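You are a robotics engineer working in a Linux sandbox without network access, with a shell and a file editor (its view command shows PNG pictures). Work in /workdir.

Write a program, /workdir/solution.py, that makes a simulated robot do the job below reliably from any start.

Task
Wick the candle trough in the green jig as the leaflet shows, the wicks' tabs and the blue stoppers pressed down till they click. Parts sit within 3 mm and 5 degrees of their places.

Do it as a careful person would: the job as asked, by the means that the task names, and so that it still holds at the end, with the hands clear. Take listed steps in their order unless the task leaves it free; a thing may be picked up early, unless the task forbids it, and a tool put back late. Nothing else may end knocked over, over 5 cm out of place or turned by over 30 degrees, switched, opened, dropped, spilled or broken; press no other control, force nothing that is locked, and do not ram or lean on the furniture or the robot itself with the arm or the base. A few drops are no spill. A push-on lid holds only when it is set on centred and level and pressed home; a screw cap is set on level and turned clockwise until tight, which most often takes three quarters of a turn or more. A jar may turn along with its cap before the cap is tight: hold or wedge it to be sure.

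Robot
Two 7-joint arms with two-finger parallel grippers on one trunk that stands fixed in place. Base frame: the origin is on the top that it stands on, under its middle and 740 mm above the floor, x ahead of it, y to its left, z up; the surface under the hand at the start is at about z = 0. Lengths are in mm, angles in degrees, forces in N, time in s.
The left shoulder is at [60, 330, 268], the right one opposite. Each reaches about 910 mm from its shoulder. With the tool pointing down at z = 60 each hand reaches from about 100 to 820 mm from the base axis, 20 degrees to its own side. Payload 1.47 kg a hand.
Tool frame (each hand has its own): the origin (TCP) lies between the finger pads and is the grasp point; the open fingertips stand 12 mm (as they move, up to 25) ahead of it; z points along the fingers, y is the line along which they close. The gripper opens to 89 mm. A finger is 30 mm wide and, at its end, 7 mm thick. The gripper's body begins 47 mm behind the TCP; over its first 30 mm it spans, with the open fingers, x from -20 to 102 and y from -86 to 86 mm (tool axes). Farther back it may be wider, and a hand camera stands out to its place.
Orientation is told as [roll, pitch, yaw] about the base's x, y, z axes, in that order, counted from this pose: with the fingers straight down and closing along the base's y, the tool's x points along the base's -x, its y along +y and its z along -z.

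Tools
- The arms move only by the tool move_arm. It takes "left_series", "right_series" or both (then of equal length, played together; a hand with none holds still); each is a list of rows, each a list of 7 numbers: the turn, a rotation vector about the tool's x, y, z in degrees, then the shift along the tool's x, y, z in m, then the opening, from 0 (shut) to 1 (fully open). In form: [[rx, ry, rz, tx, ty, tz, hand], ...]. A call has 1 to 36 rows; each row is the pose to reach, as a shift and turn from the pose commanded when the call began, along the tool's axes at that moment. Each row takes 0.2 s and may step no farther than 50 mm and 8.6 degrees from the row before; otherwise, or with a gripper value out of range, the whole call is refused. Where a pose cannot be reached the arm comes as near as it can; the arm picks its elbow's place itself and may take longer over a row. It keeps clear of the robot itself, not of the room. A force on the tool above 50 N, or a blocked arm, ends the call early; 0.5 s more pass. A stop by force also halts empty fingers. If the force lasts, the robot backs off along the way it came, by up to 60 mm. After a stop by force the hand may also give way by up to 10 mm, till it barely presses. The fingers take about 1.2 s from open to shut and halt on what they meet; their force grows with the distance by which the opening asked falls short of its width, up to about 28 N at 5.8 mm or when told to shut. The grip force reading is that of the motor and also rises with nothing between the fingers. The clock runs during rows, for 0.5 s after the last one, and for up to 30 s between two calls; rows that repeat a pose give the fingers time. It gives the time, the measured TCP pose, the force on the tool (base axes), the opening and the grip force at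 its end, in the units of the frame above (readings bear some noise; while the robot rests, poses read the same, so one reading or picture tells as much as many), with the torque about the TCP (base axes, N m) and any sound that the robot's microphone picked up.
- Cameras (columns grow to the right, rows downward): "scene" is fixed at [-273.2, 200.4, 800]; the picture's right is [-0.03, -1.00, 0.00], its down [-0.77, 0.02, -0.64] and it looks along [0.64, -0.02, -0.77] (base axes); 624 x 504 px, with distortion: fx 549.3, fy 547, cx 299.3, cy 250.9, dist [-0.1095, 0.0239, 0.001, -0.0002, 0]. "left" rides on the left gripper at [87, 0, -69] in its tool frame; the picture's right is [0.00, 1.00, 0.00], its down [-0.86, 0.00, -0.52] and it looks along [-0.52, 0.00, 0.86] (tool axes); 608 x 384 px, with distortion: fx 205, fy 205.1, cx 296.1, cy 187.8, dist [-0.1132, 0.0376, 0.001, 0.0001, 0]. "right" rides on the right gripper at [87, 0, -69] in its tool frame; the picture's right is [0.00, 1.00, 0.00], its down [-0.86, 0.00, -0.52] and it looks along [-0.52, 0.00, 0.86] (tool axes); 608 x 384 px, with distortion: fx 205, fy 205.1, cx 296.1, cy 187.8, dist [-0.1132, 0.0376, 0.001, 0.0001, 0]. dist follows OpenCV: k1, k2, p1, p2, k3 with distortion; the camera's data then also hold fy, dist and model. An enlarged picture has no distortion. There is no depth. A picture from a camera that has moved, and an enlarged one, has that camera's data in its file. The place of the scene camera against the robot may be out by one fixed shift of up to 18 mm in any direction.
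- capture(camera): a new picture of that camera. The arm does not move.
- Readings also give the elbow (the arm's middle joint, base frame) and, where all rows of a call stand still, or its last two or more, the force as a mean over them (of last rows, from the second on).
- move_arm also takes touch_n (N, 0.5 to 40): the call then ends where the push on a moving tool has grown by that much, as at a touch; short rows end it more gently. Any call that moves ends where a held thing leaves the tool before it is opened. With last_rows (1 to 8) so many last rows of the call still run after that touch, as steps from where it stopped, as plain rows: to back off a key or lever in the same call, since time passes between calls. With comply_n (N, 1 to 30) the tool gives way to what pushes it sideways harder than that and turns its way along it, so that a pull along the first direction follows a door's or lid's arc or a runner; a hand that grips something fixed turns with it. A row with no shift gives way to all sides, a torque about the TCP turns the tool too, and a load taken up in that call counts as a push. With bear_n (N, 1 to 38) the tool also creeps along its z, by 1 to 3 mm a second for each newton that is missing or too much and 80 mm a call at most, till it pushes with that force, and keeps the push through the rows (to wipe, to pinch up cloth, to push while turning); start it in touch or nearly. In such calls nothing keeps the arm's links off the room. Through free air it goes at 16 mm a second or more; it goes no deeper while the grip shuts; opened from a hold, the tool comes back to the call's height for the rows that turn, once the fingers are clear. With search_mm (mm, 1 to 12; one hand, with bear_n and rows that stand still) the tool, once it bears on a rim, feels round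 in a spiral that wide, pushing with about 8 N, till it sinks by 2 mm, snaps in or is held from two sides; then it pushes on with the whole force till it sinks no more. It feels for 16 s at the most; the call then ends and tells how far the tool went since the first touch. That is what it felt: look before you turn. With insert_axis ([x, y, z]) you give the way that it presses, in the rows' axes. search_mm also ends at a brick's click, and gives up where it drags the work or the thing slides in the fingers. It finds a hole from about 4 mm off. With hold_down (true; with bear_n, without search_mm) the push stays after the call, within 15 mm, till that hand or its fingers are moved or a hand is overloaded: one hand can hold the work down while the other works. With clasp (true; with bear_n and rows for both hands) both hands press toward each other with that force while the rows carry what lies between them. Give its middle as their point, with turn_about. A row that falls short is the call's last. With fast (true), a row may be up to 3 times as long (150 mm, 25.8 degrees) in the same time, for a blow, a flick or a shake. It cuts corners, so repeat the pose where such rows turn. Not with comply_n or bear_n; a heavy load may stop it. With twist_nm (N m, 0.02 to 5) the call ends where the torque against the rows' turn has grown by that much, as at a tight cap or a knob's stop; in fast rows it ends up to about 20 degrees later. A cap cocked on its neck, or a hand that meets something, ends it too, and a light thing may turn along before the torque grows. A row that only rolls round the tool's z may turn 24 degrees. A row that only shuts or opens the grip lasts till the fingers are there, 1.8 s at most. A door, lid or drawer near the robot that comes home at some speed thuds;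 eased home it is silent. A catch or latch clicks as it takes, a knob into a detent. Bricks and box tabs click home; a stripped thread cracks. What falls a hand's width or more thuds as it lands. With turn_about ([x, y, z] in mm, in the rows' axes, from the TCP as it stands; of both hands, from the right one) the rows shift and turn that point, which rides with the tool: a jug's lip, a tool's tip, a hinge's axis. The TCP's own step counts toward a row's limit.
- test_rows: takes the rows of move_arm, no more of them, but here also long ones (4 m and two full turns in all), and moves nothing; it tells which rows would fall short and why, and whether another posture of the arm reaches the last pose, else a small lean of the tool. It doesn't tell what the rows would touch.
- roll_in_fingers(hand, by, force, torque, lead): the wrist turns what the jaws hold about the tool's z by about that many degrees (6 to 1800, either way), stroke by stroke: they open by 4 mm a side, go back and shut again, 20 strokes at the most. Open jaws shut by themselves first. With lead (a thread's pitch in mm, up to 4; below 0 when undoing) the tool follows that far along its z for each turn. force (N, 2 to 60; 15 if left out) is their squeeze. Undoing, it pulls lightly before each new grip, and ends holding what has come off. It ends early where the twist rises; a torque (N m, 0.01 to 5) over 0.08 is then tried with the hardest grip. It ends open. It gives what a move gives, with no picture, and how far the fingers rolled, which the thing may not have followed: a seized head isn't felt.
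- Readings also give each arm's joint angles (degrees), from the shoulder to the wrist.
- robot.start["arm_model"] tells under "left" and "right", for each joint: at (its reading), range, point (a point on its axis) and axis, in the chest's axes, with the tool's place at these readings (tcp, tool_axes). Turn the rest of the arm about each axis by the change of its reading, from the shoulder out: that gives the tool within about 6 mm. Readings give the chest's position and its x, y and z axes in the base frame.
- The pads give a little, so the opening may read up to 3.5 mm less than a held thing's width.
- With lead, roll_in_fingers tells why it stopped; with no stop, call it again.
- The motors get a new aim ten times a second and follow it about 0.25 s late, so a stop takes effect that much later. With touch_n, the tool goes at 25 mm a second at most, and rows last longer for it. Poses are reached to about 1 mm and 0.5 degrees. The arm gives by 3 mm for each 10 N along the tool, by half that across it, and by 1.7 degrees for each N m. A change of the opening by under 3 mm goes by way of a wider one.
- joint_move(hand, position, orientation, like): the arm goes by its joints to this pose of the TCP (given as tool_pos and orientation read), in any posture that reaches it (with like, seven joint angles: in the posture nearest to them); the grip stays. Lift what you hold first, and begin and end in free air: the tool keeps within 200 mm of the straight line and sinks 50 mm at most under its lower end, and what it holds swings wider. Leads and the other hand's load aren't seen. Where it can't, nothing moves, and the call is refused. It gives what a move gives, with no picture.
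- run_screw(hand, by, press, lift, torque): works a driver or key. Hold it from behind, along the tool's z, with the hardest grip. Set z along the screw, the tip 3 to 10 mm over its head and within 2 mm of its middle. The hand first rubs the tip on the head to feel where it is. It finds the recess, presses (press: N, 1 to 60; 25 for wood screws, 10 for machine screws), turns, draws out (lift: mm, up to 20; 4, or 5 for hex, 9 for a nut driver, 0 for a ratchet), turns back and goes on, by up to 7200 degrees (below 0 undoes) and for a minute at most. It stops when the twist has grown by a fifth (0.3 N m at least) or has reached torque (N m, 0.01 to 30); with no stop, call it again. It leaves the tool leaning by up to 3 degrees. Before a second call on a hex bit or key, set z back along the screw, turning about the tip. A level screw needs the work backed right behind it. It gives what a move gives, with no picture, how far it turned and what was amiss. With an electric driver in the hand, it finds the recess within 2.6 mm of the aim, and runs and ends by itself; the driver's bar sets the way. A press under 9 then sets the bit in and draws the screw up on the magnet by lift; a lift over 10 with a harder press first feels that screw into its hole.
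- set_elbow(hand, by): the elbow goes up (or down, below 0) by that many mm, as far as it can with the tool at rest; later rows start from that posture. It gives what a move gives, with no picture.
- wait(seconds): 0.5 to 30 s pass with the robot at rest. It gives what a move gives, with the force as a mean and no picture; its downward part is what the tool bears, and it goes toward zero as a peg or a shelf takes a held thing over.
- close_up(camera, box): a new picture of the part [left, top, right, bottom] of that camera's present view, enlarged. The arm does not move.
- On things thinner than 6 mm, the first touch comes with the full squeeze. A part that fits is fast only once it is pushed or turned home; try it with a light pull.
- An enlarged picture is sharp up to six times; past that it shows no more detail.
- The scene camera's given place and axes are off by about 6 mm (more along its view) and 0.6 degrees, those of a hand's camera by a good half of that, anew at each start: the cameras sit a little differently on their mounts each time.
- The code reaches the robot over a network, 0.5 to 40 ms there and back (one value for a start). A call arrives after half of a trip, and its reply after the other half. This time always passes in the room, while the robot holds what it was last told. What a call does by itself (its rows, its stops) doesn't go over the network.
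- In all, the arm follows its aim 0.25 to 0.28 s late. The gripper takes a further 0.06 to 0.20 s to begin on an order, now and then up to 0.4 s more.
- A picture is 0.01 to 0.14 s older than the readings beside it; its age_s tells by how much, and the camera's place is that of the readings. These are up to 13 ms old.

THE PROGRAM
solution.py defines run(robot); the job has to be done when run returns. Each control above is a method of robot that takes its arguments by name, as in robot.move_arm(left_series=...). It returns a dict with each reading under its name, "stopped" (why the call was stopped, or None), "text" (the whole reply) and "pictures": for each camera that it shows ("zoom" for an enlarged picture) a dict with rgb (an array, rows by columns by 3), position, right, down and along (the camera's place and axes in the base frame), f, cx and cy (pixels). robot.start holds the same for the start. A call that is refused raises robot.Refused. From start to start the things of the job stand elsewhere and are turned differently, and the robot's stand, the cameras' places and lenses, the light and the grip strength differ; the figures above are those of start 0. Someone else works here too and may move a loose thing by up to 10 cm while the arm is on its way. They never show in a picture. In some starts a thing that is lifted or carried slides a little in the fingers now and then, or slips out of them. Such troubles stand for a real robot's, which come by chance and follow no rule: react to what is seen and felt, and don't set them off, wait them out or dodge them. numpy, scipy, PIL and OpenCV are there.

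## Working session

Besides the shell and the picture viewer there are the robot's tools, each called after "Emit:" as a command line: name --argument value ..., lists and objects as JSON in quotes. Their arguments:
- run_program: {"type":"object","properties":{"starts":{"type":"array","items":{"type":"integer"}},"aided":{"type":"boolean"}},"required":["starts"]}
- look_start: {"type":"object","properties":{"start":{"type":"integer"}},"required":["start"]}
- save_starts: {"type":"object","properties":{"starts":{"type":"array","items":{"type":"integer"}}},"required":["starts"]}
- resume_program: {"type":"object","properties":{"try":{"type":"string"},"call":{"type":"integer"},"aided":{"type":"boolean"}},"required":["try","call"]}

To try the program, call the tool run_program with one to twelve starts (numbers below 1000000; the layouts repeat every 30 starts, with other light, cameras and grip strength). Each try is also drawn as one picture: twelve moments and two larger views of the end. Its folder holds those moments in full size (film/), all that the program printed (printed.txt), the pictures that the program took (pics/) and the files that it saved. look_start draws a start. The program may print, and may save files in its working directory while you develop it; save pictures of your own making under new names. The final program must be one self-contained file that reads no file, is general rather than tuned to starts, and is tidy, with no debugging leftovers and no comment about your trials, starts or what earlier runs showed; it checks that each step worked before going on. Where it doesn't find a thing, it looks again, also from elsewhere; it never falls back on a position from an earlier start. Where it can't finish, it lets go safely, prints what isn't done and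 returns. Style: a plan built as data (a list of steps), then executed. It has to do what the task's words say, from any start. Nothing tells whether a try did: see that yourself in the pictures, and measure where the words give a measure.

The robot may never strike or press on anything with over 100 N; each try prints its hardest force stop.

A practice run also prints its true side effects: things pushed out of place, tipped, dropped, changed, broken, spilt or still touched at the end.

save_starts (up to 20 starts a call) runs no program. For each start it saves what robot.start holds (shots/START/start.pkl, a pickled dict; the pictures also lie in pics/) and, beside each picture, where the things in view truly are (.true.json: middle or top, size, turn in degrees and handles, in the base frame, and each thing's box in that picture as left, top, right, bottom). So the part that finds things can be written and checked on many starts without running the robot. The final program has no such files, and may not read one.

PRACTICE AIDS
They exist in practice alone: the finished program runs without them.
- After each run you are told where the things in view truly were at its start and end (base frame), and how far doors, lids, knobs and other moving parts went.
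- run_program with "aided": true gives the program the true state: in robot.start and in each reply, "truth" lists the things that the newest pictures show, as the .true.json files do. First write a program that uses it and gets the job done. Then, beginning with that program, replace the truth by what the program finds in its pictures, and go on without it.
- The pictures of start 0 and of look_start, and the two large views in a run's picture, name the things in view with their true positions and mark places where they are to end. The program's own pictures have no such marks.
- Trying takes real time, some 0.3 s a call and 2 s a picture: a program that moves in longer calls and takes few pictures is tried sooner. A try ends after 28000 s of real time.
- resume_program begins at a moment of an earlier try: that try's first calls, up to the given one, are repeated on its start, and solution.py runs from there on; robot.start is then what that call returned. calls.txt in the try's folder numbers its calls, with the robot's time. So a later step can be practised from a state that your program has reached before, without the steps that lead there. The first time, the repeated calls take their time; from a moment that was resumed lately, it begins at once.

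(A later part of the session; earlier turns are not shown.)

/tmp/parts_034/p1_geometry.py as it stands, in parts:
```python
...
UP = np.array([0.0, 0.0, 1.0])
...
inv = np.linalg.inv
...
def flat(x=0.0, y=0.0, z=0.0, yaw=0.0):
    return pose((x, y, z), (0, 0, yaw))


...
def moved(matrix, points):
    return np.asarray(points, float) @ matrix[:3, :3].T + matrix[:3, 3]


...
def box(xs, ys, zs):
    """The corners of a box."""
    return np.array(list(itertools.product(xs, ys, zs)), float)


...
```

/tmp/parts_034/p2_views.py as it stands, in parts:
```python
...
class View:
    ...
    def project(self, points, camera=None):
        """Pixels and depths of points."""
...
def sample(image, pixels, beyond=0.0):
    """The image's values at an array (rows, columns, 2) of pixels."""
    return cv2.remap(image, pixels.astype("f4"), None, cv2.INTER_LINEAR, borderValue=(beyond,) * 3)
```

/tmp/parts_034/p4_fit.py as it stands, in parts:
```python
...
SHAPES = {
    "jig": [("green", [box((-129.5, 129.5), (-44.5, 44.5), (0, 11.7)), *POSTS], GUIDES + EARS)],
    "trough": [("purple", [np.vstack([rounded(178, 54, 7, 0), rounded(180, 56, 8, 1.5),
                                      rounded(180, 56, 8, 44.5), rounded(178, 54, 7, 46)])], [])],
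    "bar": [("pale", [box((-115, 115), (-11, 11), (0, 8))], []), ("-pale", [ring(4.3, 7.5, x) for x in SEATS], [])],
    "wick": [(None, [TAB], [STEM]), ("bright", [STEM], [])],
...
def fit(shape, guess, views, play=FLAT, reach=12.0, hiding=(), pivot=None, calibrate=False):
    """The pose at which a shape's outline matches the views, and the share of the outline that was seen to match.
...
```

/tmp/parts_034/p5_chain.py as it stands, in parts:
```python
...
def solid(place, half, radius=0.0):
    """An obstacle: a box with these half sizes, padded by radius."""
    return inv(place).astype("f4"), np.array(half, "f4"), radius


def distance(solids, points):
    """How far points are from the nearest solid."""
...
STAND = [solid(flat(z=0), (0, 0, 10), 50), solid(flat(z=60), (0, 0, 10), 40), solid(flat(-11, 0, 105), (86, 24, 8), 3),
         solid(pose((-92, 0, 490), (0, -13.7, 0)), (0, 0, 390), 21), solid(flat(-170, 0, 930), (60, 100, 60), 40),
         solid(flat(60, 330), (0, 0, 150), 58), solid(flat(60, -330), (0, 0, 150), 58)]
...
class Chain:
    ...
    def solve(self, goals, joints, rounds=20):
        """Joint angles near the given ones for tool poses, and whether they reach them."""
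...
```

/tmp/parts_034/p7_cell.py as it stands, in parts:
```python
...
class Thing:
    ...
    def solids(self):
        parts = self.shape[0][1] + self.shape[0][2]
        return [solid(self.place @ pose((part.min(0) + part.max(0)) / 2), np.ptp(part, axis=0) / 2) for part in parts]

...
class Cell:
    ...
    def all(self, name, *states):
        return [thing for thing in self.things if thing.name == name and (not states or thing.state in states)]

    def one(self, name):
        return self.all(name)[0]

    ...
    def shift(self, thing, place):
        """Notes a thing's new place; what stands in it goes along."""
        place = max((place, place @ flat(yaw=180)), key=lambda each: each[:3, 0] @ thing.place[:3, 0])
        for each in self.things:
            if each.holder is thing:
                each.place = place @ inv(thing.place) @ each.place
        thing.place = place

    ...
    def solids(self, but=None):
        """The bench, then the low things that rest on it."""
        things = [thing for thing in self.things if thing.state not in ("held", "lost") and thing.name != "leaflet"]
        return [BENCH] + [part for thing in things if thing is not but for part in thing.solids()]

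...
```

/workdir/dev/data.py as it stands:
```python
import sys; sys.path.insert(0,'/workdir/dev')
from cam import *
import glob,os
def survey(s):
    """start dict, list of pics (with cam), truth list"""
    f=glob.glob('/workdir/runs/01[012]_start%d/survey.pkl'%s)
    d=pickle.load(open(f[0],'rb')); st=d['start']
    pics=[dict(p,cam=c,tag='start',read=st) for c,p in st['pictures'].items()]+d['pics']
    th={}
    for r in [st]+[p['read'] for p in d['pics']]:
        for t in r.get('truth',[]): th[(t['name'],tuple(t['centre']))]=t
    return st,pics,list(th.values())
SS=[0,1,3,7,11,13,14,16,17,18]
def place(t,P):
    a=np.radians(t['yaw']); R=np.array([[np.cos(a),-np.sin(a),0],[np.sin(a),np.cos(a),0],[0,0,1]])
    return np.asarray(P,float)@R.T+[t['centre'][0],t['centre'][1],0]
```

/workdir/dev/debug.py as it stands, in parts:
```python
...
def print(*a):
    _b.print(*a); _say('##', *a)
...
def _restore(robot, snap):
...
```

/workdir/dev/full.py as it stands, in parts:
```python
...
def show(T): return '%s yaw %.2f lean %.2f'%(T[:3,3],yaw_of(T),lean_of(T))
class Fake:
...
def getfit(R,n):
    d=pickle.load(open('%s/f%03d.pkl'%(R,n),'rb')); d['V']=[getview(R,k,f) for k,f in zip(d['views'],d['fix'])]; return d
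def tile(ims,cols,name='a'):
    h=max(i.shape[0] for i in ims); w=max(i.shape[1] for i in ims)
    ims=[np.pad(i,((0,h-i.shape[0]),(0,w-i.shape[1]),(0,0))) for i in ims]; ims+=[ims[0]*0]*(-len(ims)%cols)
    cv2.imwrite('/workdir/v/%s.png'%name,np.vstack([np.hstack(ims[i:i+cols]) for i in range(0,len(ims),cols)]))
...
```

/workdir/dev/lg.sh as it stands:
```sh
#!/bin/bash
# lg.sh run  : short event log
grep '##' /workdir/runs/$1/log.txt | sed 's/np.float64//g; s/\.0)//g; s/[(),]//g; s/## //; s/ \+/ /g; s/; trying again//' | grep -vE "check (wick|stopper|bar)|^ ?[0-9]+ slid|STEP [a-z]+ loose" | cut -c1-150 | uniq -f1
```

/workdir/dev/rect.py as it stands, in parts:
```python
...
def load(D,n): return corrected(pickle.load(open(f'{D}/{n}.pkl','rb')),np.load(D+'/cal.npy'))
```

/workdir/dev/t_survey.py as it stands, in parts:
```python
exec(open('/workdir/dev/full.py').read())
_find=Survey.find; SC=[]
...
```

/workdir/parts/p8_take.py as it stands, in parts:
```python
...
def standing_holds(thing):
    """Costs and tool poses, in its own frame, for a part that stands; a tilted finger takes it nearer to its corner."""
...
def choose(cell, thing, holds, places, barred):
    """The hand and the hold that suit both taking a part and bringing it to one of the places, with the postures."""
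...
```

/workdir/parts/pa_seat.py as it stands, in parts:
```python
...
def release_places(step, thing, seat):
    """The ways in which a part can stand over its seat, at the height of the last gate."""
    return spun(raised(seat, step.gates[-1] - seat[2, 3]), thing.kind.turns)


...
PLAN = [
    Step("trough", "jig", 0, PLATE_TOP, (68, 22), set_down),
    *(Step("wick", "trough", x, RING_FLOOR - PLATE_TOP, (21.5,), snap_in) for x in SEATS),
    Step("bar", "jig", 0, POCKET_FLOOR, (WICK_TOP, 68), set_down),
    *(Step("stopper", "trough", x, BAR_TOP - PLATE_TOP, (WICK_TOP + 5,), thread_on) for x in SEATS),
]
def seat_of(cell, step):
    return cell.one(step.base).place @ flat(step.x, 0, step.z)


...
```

```bash
cd /workdir && cat > dev/t_moved.py <<'EOF'
exec(open('/workdir/dev/full.py').read())
import re
def cell_of(s):
    f=[g for k in (s,s+30,s+60,s+90,s+120) for g in glob.glob('/workdir/runs/03?_start%d/s01[0-9].pkl'%k)]
    if not f: return None
    snap=pickle.load(open(sorted(f)[-1],'rb')); cell=_restore(Fake(snap['start']),snap)
    for h in cell.hands: h.joints=h.chain.solve(h.aim[None],h.joints[None],40)[0][0]; h.tool=h.aim
    return cell
def cloud(t):
    pts=np.vstack(t.shape[0][1]+t.shape[0][2]); lo,hi=pts.min(0),pts.max(0)
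    if t.name=='bar': lo,hi=lo-(0,14,12),hi+(0,14,0)
    return moved(t.place,box(np.linspace(lo[0],hi[0],25),np.linspace(lo[1],hi[1],7),np.linspace(lo[2]+2,hi[2],3)))
rng=np.random.default_rng(int(sys.argv[1])); N=int(sys.argv[2]); names=sys.argv[3].split(','); bad=Counter(); tot=Counter(); out=[]
for s in range(20):
    cell=cell_of(s)
    if not cell: continue
    for name in names:
        name=name.replace('_',' '); T=cell.one(name); P0=T.place
        part=name.split()[0]; step=[st for st in PLAN if st.part==part][0]
        k=0
        while k<N:
            a=rng.uniform(0,2*np.pi); r=rng.uniform(40,100)
            cell.shift(T,flat(r*np.cos(a),r*np.sin(a))@P0@flat(yaw=rng.uniform(-5,5)))
            others=[p for t in cell.things if t is not T and t.holder is not T and t.name!='leaflet' for p in t.solids()]
            L=cell.one('leaflet').place
            C=cloud(T)
            if distance(others+STAND+cell.walls+[solid(L,(210,96,200))],C).min()<5 or (abs(moved(inv(cell.bench),C)[:,:2])>cell.half).any(): continue
            k+=1
            for thing in cell.all(part)[::2]:
                t0=time.time(); tot[name]+=1
                ok=next(iter(ways_to_take(cell,step,thing,Counter())),None) if 'ways_to_take' in globals() else choose(cell,thing,list(standing_holds(thing)),release_places(step,thing,seat_of(cell,step)),Counter())
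                if not ok:
                    bad[name]+=1; c=thing.place[:3,3]+20*UP
                    print(s,name,show(thing.place),'leaflet %.0f stand %.0f wall %.0f others %.0f'%tuple(distance(x,C).min() for x in ([solid(L,(210,96,200))],STAND,cell.walls,others)),'%.1fs'%(time.time()-t0),flush=True)
                    out.append((s,name,T.place.copy()))
        cell.shift(T,P0)
print(bad,tot); pickle.dump(out,open('/tmp/moved_%s.pkl'%sys.argv[1],'wb'))
EOF
export OMP_NUM_THREADS=1 OPENBLAS_NUM_THREADS=1; (timeout 560 python dev/t_moved.py 1 15 trough,bar > /tmp/m1.txt 2>&1 &) ; timeout 560 python dev/t_moved.py 2 6 wick_holder,stopper_holder > /tmp/m2.txt 2>&1; cat /tmp/m1.txt /tmp/m2.txt
```

```text
1 trough [101.76  66.09   0.  ] yaw 151.56 lean 0.00 leaflet 157 stand 29 wall 230 others 62 0.5s
1 trough [119.37  31.83   0.  ] yaw 148.33 lean 0.00 leaflet 164 stand 12 wall 267 others 23 0.5s
7 trough [409.13 119.78   0.  ] yaw 44.51 lean 0.00 leaflet 7 stand 258 wall 308 others 39 0.4s
7 trough [481.74 193.91   0.  ] yaw 46.16 lean 0.00 leaflet 9 stand 327 wall 233 others 87 0.3s
7 trough [441.25 161.78   0.  ] yaw 45.16 lean 0.00 leaflet 15 stand 299 wall 285 others 42 0.3s
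11 trough [611.44 275.64   0.  ] yaw 33.00 lean 0.00 leaflet 7 stand 410 wall 252 others 71 0.3s
11 trough [591.87 257.47   0.  ] yaw 36.96 lean 0.00 leaflet 8 stand 397 wall 259 others 65 0.3s
12 trough [540.   311.51   0.  ] yaw 45.05 lean 0.00 leaflet 14 stand 344 wall 311 others 13 0.2s
12 trough [562.92 316.77   0.  ] yaw 50.32 lean 0.00 leaflet 5 stand 371 wall 289 others 37 0.2s
12 trough [601.96 377.09   0.  ] yaw 49.24 lean 0.00 leaflet 14 stand 404 wall 219 others 85 0.2s
13 trough [122.24  29.3    0.  ] yaw 120.62 lean 0.00 leaflet 78 stand 42 wall 273 others 15 0.3s
13 trough [68.76 70.28  0.  ] yaw 115.05 lean 0.00 leaflet 133 stand 14 wall 206 others 80 0.4s
13 trough [92.62 39.67  0.  ] yaw 120.82 lean 0.00 leaflet 103 stand 22 wall 245 others 42 0.4s
13 trough [78.24 43.27  0.  ] yaw 124.33 lean 0.00 leaflet 113 stand 11 wall 232 others 55 0.4s
13 trough [131.72  33.79   0.  ] yaw 118.68 lean 0.00 leaflet 70 stand 54 wall 276 others 13 0.4s
13 trough [73.04 44.13  0.  ] yaw 115.05 lean 0.00 leaflet 130 stand 7 wall 228 others 59 0.2s
17 trough [360.26 258.38   0.  ] yaw 97.84 lean 0.00 leaflet 9 stand 203 wall 232 others 102 0.5s
17 trough [364.22 223.46   0.  ] yaw 96.61 lean 0.00 leaflet 9 stand 209 wall 230 others 101 0.4s
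19 trough [530.89 309.25   0.  ] yaw 60.78 lean 0.00 leaflet 16 stand 354 wall 313 others 21 0.3s
Counter({'trough': 19}) Counter({'trough': 285, 'bar': 285})
14 wick holder [87.3  15.06  6.  ] yaw 30.01 lean 0.00 leaflet 106 stand 9 wall 429 others 23 1.0s
16 stopper holder [-101.19   16.75   14.  ] yaw 39.96 lean 0.00 leaflet 285 stand 8 wall 589 others 128 0.6s
18 stopper holder [91.96  9.81 14.  ] yaw 85.22 lean 0.00 leaflet 231 stand 21 wall 519 others 24 0.8s
18 stopper holder [86.61  0.2  14.  ] yaw 92.42 lean 0.00 leaflet 252 stand 17 wall 532 others 39 0.5s
18 stopper holder [77.42 16.27 14.  ] yaw 88.56 lean 0.00 leaflet 277 stand 7 wall 542 others 46 0.5s
19 stopper holder [85.44 28.08 14.  ] yaw 64.41 lean 0.00 leaflet 269 stand 8 wall 466 others 47 0.7s
19 stopper holder [97.4 -4.  14. ] yaw 68.83 lean 0.00 leaflet 245 stand 23 wall 434 others 23 1.1s
Counter({'stopper holder': 6, 'wick holder': 1}) Counter({'wick holder': 228, 'stopper holder': 228})
```

```bash
cd /workdir && grep -E "fit[0-9]+ trough" runs/036_start73/log.txt | head -12; cat > /tmp/a.py <<'EOF'
exec(open('/workdir/dev/full.py').read())
import re
R='runs/036_start73'
ns=[int(m) for m in re.findall(r'fit(\d+) trough',open(R+'/log.txt').read())]
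ims=[]
for n in ns[2:5]:
    d=getfit(R,n); v=d['V'][0]; P=d['place']
    g=np.stack(np.meshgrid(np.arange(-100,100,.2),np.arange(-40,40,.2),[46]),-1)[:,:,0]
    im=sample(v.rgb,v.project(moved(P,g))[0])[:,:,::-1]*1.5
    im=np.ascontiguousarray(np.clip(im,0,255).astype('u1'))
    for y in(-28,-25,25,28): im[int((y+40)*5),::25]=(0,255,0);im[int((y+40)*5),1::25]=(0,255,0);im[int((y+40)*5),2::25]=(0,255,0)
    ims.append(im)
tile(ims,1)
EOF
python /tmp/a.py
```

```text
 144   fit003 trough q0.94 [-7.1   7.34  0.  ] y-60.2 l0.0 d [-7.1   7.34  0.  ] 
 150   fit004 trough q0.00 [0. 0. 0.] y-60.2 l0.0 d [0. 0. 0.] 
 179   fit005 trough q0.92 [184.94  94.99   2.09] y118.0 l0.3 d [ 0.94 -1.01 -3.91] 
 204   fit006 trough q0.99 [ 0.65 -0.78  0.  ] y117.8 l0.3 d [ 0.65 -0.78  0.  ] 
 209   fit007 trough q0.98 [ 0.04 -0.32  0.  ] y117.9 l0.3 d [ 0.04 -0.32  0.  ] 
 215   fit008 trough q1.00 [ 0.13 -0.4   0.  ] y117.9 l0.3 d [ 0.13 -0.4   0.  ] 
 230   fit009 trough q0.98 [ -0.02  -0.21 -18.02] y-179.9 l0.7 d [-0.94 -0.21 -0.22] 
 259   fit010 trough q0.95 [ -0.14  -0.22 -18.17] y-179.9 l0.4 d [-0.3   0.02 -0.15] 
 287   fit011 trough q0.96 [ -0.03  -0.23 -18.29] y-179.9 l0.0 d [-0.05 -0.   -0.12] 
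 329   fit012 trough q0.92 [ 293.46 -167.23   13.49] y135.1 l0.9 d [1.49 0.22 1.49] 
1050   fit073 trough q0.91 [ 293.51 -168.36    9.85] y134.7 l1.5 d [ 1.54 -0.91 -2.15] 
```

View /workdir/v/a.png

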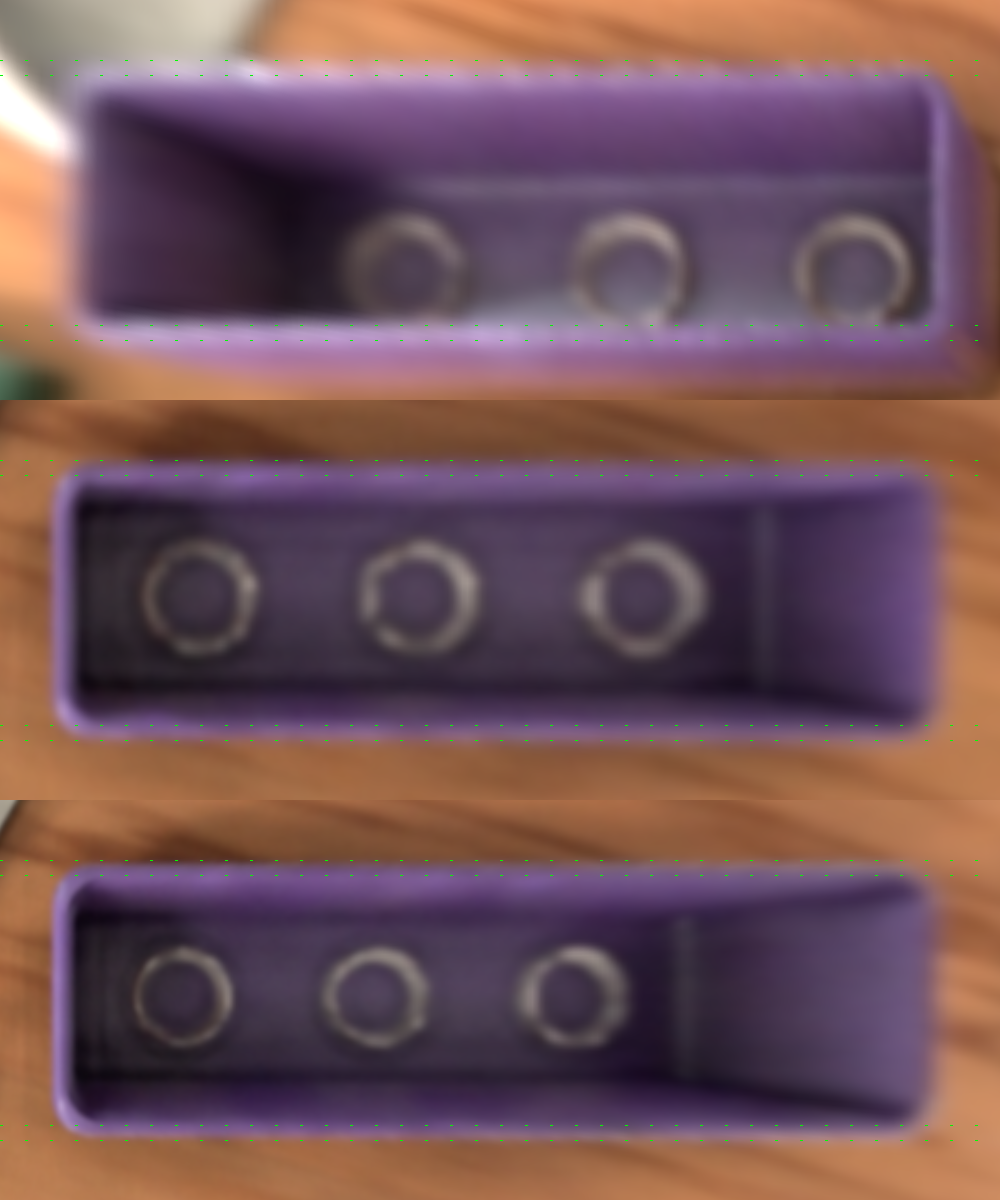

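```bash
cd /workdir && dev/lg.sh 037_start92 | tail -42; echo; dev/lg.sh 037_start103 | tail -42
```

```text
 118 DROPPED trough
 135 look_round h066 [579.54 391.24 0. ] 110 4
 138 found trough [579.75 389.07 1.5 ] y-148.3 l0.2
 161 DROPPED trough
 176 look_round h098 [576.03 391.85 0. ] 110 4
 179 found trough [575.63 390.47 1.34] y-143.1 l0.9
 262 DROPPED bar
 276 look_round h179 [433.06 446.64 0. ] 110 4
 279 found bar [433.11 456.64 4.88] y2.9 l0.4
 306 DROPPED bar
 325 look_round h211 [440.29 451.76 0. ] 110 4
 327 found bar [460.98 438.87 5.6 ] y177.5 l8.8
 353 DROPPED bar
 371 look_round h243 [459.7 443.51 0. ] 110 4
 375 found bar [452.64 493.19 5.04] y117.7 l5.4
 389 the fingers met something on the way to the bar
 406 look_round h266 [453.82 490.23 0. ] 110 4
 408 found bar [453.18 494.44 5.68] y117.8 l16.4
 425 the fingers met something on the way to the bar
 440 look_round h293 [453.32 494.93 0. ] 110 4
 442 found bar [452.61 494.16 5.92] y-62.4 l17.2
 455 the fingers met something on the way to the bar
 468 look_round h318 [454.31 492.35 0. ] 110 4
 471 found bar [452.91 494.26 6.4 ] y117.6 l19.1
 646 the bar does not go in
 675 look_round h454 [454.74 490.26 0. ] 110 4
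 677 found bar [454.94 492.02 6.88] y117.4 l25.3
 679 no hand can take the bar and seat it
 699 Stopped as the bar could not be put in. Not done: bar
 700 real time 700

 175 look_round h103 [125.2 69.52 0. ] 110 4
 176 found trough [123.63 67.98 1.15] y119.7 l6.9
 250 DROPPED bar
 266 look_round h180 [ 1.86 -142.64 0. ] 110 4
 268 found bar [ 6.08 -141.31 12.65] y136.7 l2.0
 362 DROPPED bar
 379 look_round h246 [ 7.63 -140. 0. ] 110 4
 383 found bar [ 9.08 -139.59 5.81] y-146.0 l6.4
 404 the fingers met something on the way to the bar
 419 look_round h280 [ 8.11 -140.74 0. ] 110 4
 422 found bar [ 8.15 -138.87 5.57] y34.0 l18.2
 442 the fingers met something on the way to the bar
 730 look_round h326 [ 8.38 -137.65 0. ] 110 6
 733 found bar [ 8.75 -139.21 4.76] y33.8 l4.6
 770 DROPPED bar
 787 look_round h370 [ 5.49 -141.7 0. ] 110 4
 789 found bar [ 25.04 -179.9 5.8 ] y29.8 l7.7
 800 the fingers met something on the way to the bar
 874 look_round h399 [ 24.97 -180.24 0. ] 110 4
 877 found bar [ 25.53 -181.41 6.24] y29.7 l10.5
 898 the fingers met something on the way to the bar
 915 look_round h431 [ 25.11 -181.71 0. ] 110 4
 917 found bar [ 24.86 -180.62 4.93] y29.5 l3.4
 935 the fingers met something on the way to the bar
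1001 look_round h465 [ 25.33 -179.79 0. ] 110 3
1003 found bar [ 24.94 -180.13 5.64] y-150.3 l10.6
1029 no free way for the arm
1046 the fingers met something on the way to the bar
1179 look_round h508 [ 24.92 -179.78 0. ] 110 6
1182 found bar [ 25.68 -181.12 4.33] y29.6 l1.9
1195 the fingers met something on the way to the bar
1210 look_round h534 [ 26.59 -179.98 0. ] 110 4
1212 found bar [ 26.03 -182.62 5.51] y-150.3 l20.3
1225 the fingers met something on the way to the bar
1242 look_round h560 [ 27.04 -182.37 0. ] 110 4
1244 found bar [ 25.41 -181.15 4.56] y-150.3 l3.5
1262 the fingers met something on the way to the bar
1327 look_round h594 [ 25.55 -180.57 0. ] 110 4
1328 found bar [ 26.03 -181.73 5.52] y-150.3 l7.9
1349 the fingers met something on the way to the bar
1349 Stopped as the bar could not be put in. Not done: bar
1351 real time 1351
```

View /workdir/runs/037_start92/film.png

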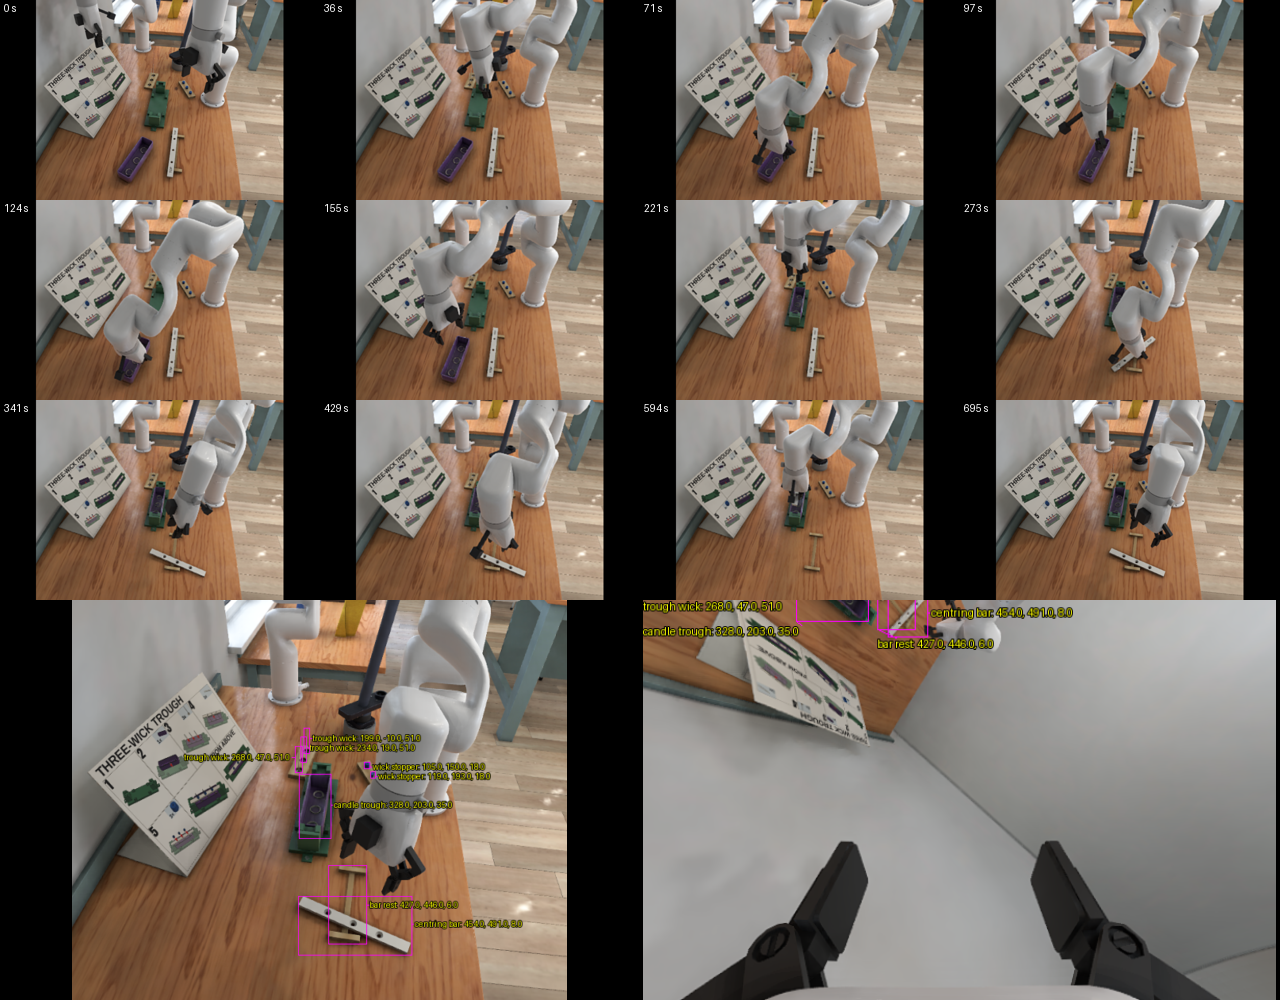

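```bash
cd /workdir && for r in 92 103; do grep -B1 "fingers met" runs/037_start$r/log.txt | grep move | cut -c1-140; done; cat > /tmp/a.py <<'EOF'
exec(open('/workdir/dev/full.py').read())
import re
for R in sorted(glob.glob('runs/037*')):
    L=open(R+'/log.txt').read()
    ns=[int(m) for m in re.findall(r'fit(\d+) (?:bar|trough) .*\n.*## found',L)][:7]
    for n in ns:
        d=getfit(R,n); sh=SHAPES[d['name']]
        if len(d['V'])<2: continue
        P,q=fit(sh,d['guess'],d['V'],(10,10,10,0,10,10),16)
        P2,q2=fit(sh,P,d['V'],(3,3,3,10,5,3),4)
        e=lambda P:np.round(Rotation.from_matrix(P[:3,:3]).as_euler('xyz',degrees=True)[:2],1)
        print(R[-8:],n,d['name'],'old',d['place'][2,3].round(1),e(d['place']),'| noroll %.1f'%P[2,3],e(P),'q%.2f'%q,'| then %.1f'%P2[2,3],e(P2),'q%.2f'%q2,flush=True)
EOF
python /tmp/a.py
```

```text
 389 252 move_ l t363 [456.5, 491.3, 42.1] [  6 -28 115] F [-0.5, -0.9, 1.7] w 45.8 n5 touch 4 STOP stopped in row 3 (left hand): the force 
 425 277 move_ l t401 [464.0, 459.2, 34.7] [ 18  26 -53] F [-0.2, -0.1, 1.0] w 46.1 n5 touch 4 STOP stopped in row 5 (left hand): the force 
 455 303 move_ l t439 [465.7, 456.7, 34.8] [-19 -27 127] F [0.3, 0.3, 0.9] w 45.9 n5 touch 4 STOP stopped in row 5 (left hand): the force  
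 404 264 move_ r t409 [7.2, -138.0, 29.9] [-6  2 34] F [0.9, -0.8, 2.0] w 45.7 n5 touch 4 STOP stopped in row 5 (right hand): the force 
 442 296 move_ l t461 [-43.8, -182.2, 35.0] [21 30 44] F [-0.1, 0.8, 1.6] w 45.4 n5 touch 4 STOP stopped in row 5 (left hand): the force  
 800 379 move_ l t620 [26.2, -183.2, 41.6] [ 8 13 32] F [-0.9, 0.5, 1.0] w 45.6 n5 touch 4 STOP stopped in row 3 (left hand): the force  
 898 415 move_ r t707 [23.8, -176.3, 36.3] [-12  28  24] F [0.4, -0.7, 2.9] w 45.6 n5 touch 4 STOP stopped in row 4 (right hand): the force 
 935 446 move_ l t757 [26.8, -180.2, 40.8] [  -3  -28 -149] F [-0.3, 1.1, 1.7] w 45.9 n5 touch 4 STOP stopped in row 4 (left hand): the forc
1046 478 move_ l t850 [28.2, -183.1, 44.3] [12 28 35] F [-0.3, 0.6, 0.9] w 45.2 n5 touch 4 STOP stopped in row 3 (left hand): the force  
1195 518 move_ r t936 [26.7, -179.7, 40.1] [   0  -28 -150] F [0.2, -0.2, 1.5] w 45.4 n5 touch 4 STOP stopped in row 4 (right hand): the for
1225 543 move_ r t972 [80.3, -141.8, 35.8] [  23   30 -139] F [0.4, -0.5, 2.4] w 45.6 n5 touch 4 STOP stopped in row 5 (right hand): the for
1262 576 move_ l t1021 [25.4, -182.6, 39.3] [  -3  -13 -150] F [-1.6, 0.4, 0.8] w 46.3 n5 touch 4 STOP stopped in row 3 (left hand): the for
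1349 609 move_ r t1106 [23.8, -179.6, 34.5] [-8 13 28] F [0.2, -0.9, 1.2] w 45.8 n5 touch 4 STOP stopped in row 5 (right hand): the force 
start102 5 trough old -1.6 [-0.5 -0.1] | noroll -1.4 [-0.  -0.1] q0.88 | then -1.6 [-0.5 -0.1] q0.88
start103 8 trough old 0.4 [-1.3 -0.2] | noroll 0.2 [ 0.  -0.3] q0.71 | then 0.4 [-1.3 -0.2] q0.72
start103 13 trough old 1.1 [ 6.9 -0.6] | noroll 0.3 [ 0.  -0.3] q0.64 | then 0.8 [-3.4 -0.2] q0.69
start103 24 bar old 12.7 [-2.  -0.1] | noroll 12.7 [-0.  -0.1] q1.00 | then 12.7 [-2.  -0.1] q1.00
start103 30 bar old 5.8 [-6.1  1.8] | noroll 5.6 [0.  1.8] q0.99 | then 5.8 [-6.1  1.8] q0.99
start103 33 bar old 5.6 [18.1  1.7] | noroll 5.0 [-0.   1.5] q0.94 | then 5.3 [14.9  1.6] q0.96
start103 36 bar old 4.8 [4.1 2. ] | noroll 4.7 [-0.  2.] q0.99 | then 4.8 [4.1 2. ] q0.99
start103 42 bar old 5.8 [ 7.4 -2. ] | noroll 5.4 [-0.  -2.1] q0.96 | then 5.4 [-0.5 -2.1] q0.96
start107 7 trough old -1.5 [-4.2  0. ] | noroll 1.0 [0. 0.] q0.75 | then -1.5 [-4.2  0. ] q0.76
start107 13 trough old 0.3 [0.2 0.6] | noroll -0.0 [0.  0.7] q0.91 | then 0.3 [0.2 0.5] q0.89
start107 26 bar old 12.8 [ 2.5 -0.1] | noroll 12.8 [ 0. -0.] q0.96 | then 12.8 [ 2.5 -0.1] q0.95
start107 31 bar old 5.7 [-11.2   1.3] | noroll 5.4 [0.  1.5] q0.95 | then 5.6 [-9.9  1.3] q0.95
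start107 37 bar old 3.3 [1.8 1.3] | noroll 3.1 [0.  1.3] q0.91 | then 3.1 [-0.1  1.3] q0.91
start108 7 trough old 0.2 [2.6 0.1] | noroll 0.0 [-0.  -0.1] q0.89 | then 0.2 [2.6 0.1] q0.90
start108 13 trough old 0.8 [ 2.3 -0.6] | noroll 0.0 [ 0.  -0.5] q0.76 | then 0.7 [ 2.3 -0.6] q0.84
start108 24 bar old 12.4 [-1.9 -0. ] | noroll 12.3 [ 0. -0.] q0.86 | then 12.4 [-1.9 -0. ] q0.87
start108 29 bar old 3.9 [-0.9  1.6] | noroll 3.9 [0.  1.6] q0.83 | then 3.9 [-0.9  1.6] q0.82
start108 34 bar old 4.6 [-7.9  1.3] | noroll 4.2 [-0.   1.4] q0.90 | then 4.6 [-7.8  1.3] q0.89
start108 38 bar old 1.6 [3.4 0. ] | noroll 1.5 [-0.  -0.1] q0.88 | then 1.6 [3.4 0. ] q0.88
start120 7 trough old 1.9 [2.9 0.2] | noroll 0.3 [0.  0.1] q0.76 | then 1.9 [2.9 0.2] q0.95
start120 12 trough old 0.2 [2.7 0.2] | noroll -0.2 [-0.   0.1] q0.94 | then 0.2 [2.7 0.2] q0.95
start120 23 bar old 12.5 [ 0.6 -0.1] | noroll 12.5 [-0.  -0.1] q0.97 | then 12.5 [ 0.5 -0.1] q0.97
start120 28 bar old 12.7 [-2.4 -0.1] | noroll 12.6 [ 0.  -0.1] q0.91 | then 12.7 [-2.4 -0.1] q0.91
start120 33 bar old 8.2 [-8.4  2.9] | noroll 8.2 [-0.  3.] q0.99 | then 8.2 [-8.3  2.9] q0.99
start121 7 trough old 1.3 [3.  0.6] | noroll 1.4 [-0.   0.8] q0.91 | then 1.3 [2.9 0.6] q0.92
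start121 12 trough old 0.6 [2.5 0.4] | noroll 0.7 [-0.   0.9] q0.91 | then 0.6 [2.5 0.4] q0.93
start121 26 bar old 12.6 [-4.7 -0.1] | noroll 12.5 [-0.  -0.1] q0.99 | then 12.6 [-4.7 -0.1] q1.00
start121 31 bar old 12.9 [-1.7  0.2] | noroll 12.8 [0.  0.2] q0.94 | then 12.9 [-1.7  0.2] q0.94
start121 36 bar old 6.6 [ 2.1 -3.1] | noroll 6.6 [-0.  -3.1] q0.99 | then 6.6 [ 2.  -3.1] q0.99
_start92 7 trough old 1.5 [0.1 0.1] | noroll 1.5 [-0.   0.2] q0.84 | then 1.5 [0.1 0.1] q0.84
_start92 13 trough old 1.3 [ 0.9 -0. ] | noroll 1.1 [-0.  -0.1] q0.84 | then 1.3 [ 0.9 -0. ] q0.86
_start92 24 bar old 4.9 [ 0.4 -0.1] | noroll 4.9 [ 0.  -0.1] q0.90 | then 4.9 [ 0.4 -0.1] q0.90
_start92 30 bar old 5.6 [8.7 1.2] | noroll 5.2 [-0.   1.1] q0.94 | then 5.6 [8.5 1.2] q0.94
_start92 35 bar old 5.0 [5.1 1.8] | noroll 5.0 [0.  1.8] q0.90 | then 5.0 [5.  1.8] q0.89
_start92 38 bar old 5.7 [-16.3   2.2] | noroll 4.8 [0.  1.9] q0.82 | then 5.0 [-6.7  2. ] q0.85
_start92 41 bar old 5.9 [-17.2   1.7] | noroll 4.9 [0.  1.8] q0.82 | then 5.8 [-16.7   1.7] q0.90
_start97 7 trough old 0.9 [ 2.  -0.4] | noroll 0.1 [ 0.  -0.2] q0.81 | then -0.3 [-1.9 -0.5] q0.83
_start97 13 trough old 0.9 [ 3.5 -0.2] | noroll -0.0 [-0.  -0.6] q0.87 | then 0.9 [ 3.4 -0.2] q0.94
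_start97 28 bar old 8.4 [-1.3 -3.5] | noroll 8.4 [ 0.  -3.5] q0.97 | then 8.4 [-1.3 -3.5] q0.97
_start97 33 bar old 4.9 [-1.7 -1.4] | noroll 4.9 [ 0.  -1.4] q0.99 | then 4.9 [-1.7 -1.4] q0.99
_start97 39 bar old 5.8 [-5.6  1.9] | noroll 5.7 [0.  1.8] q0.99 | then 5.8 [-5.5  1.9] q0.99
```

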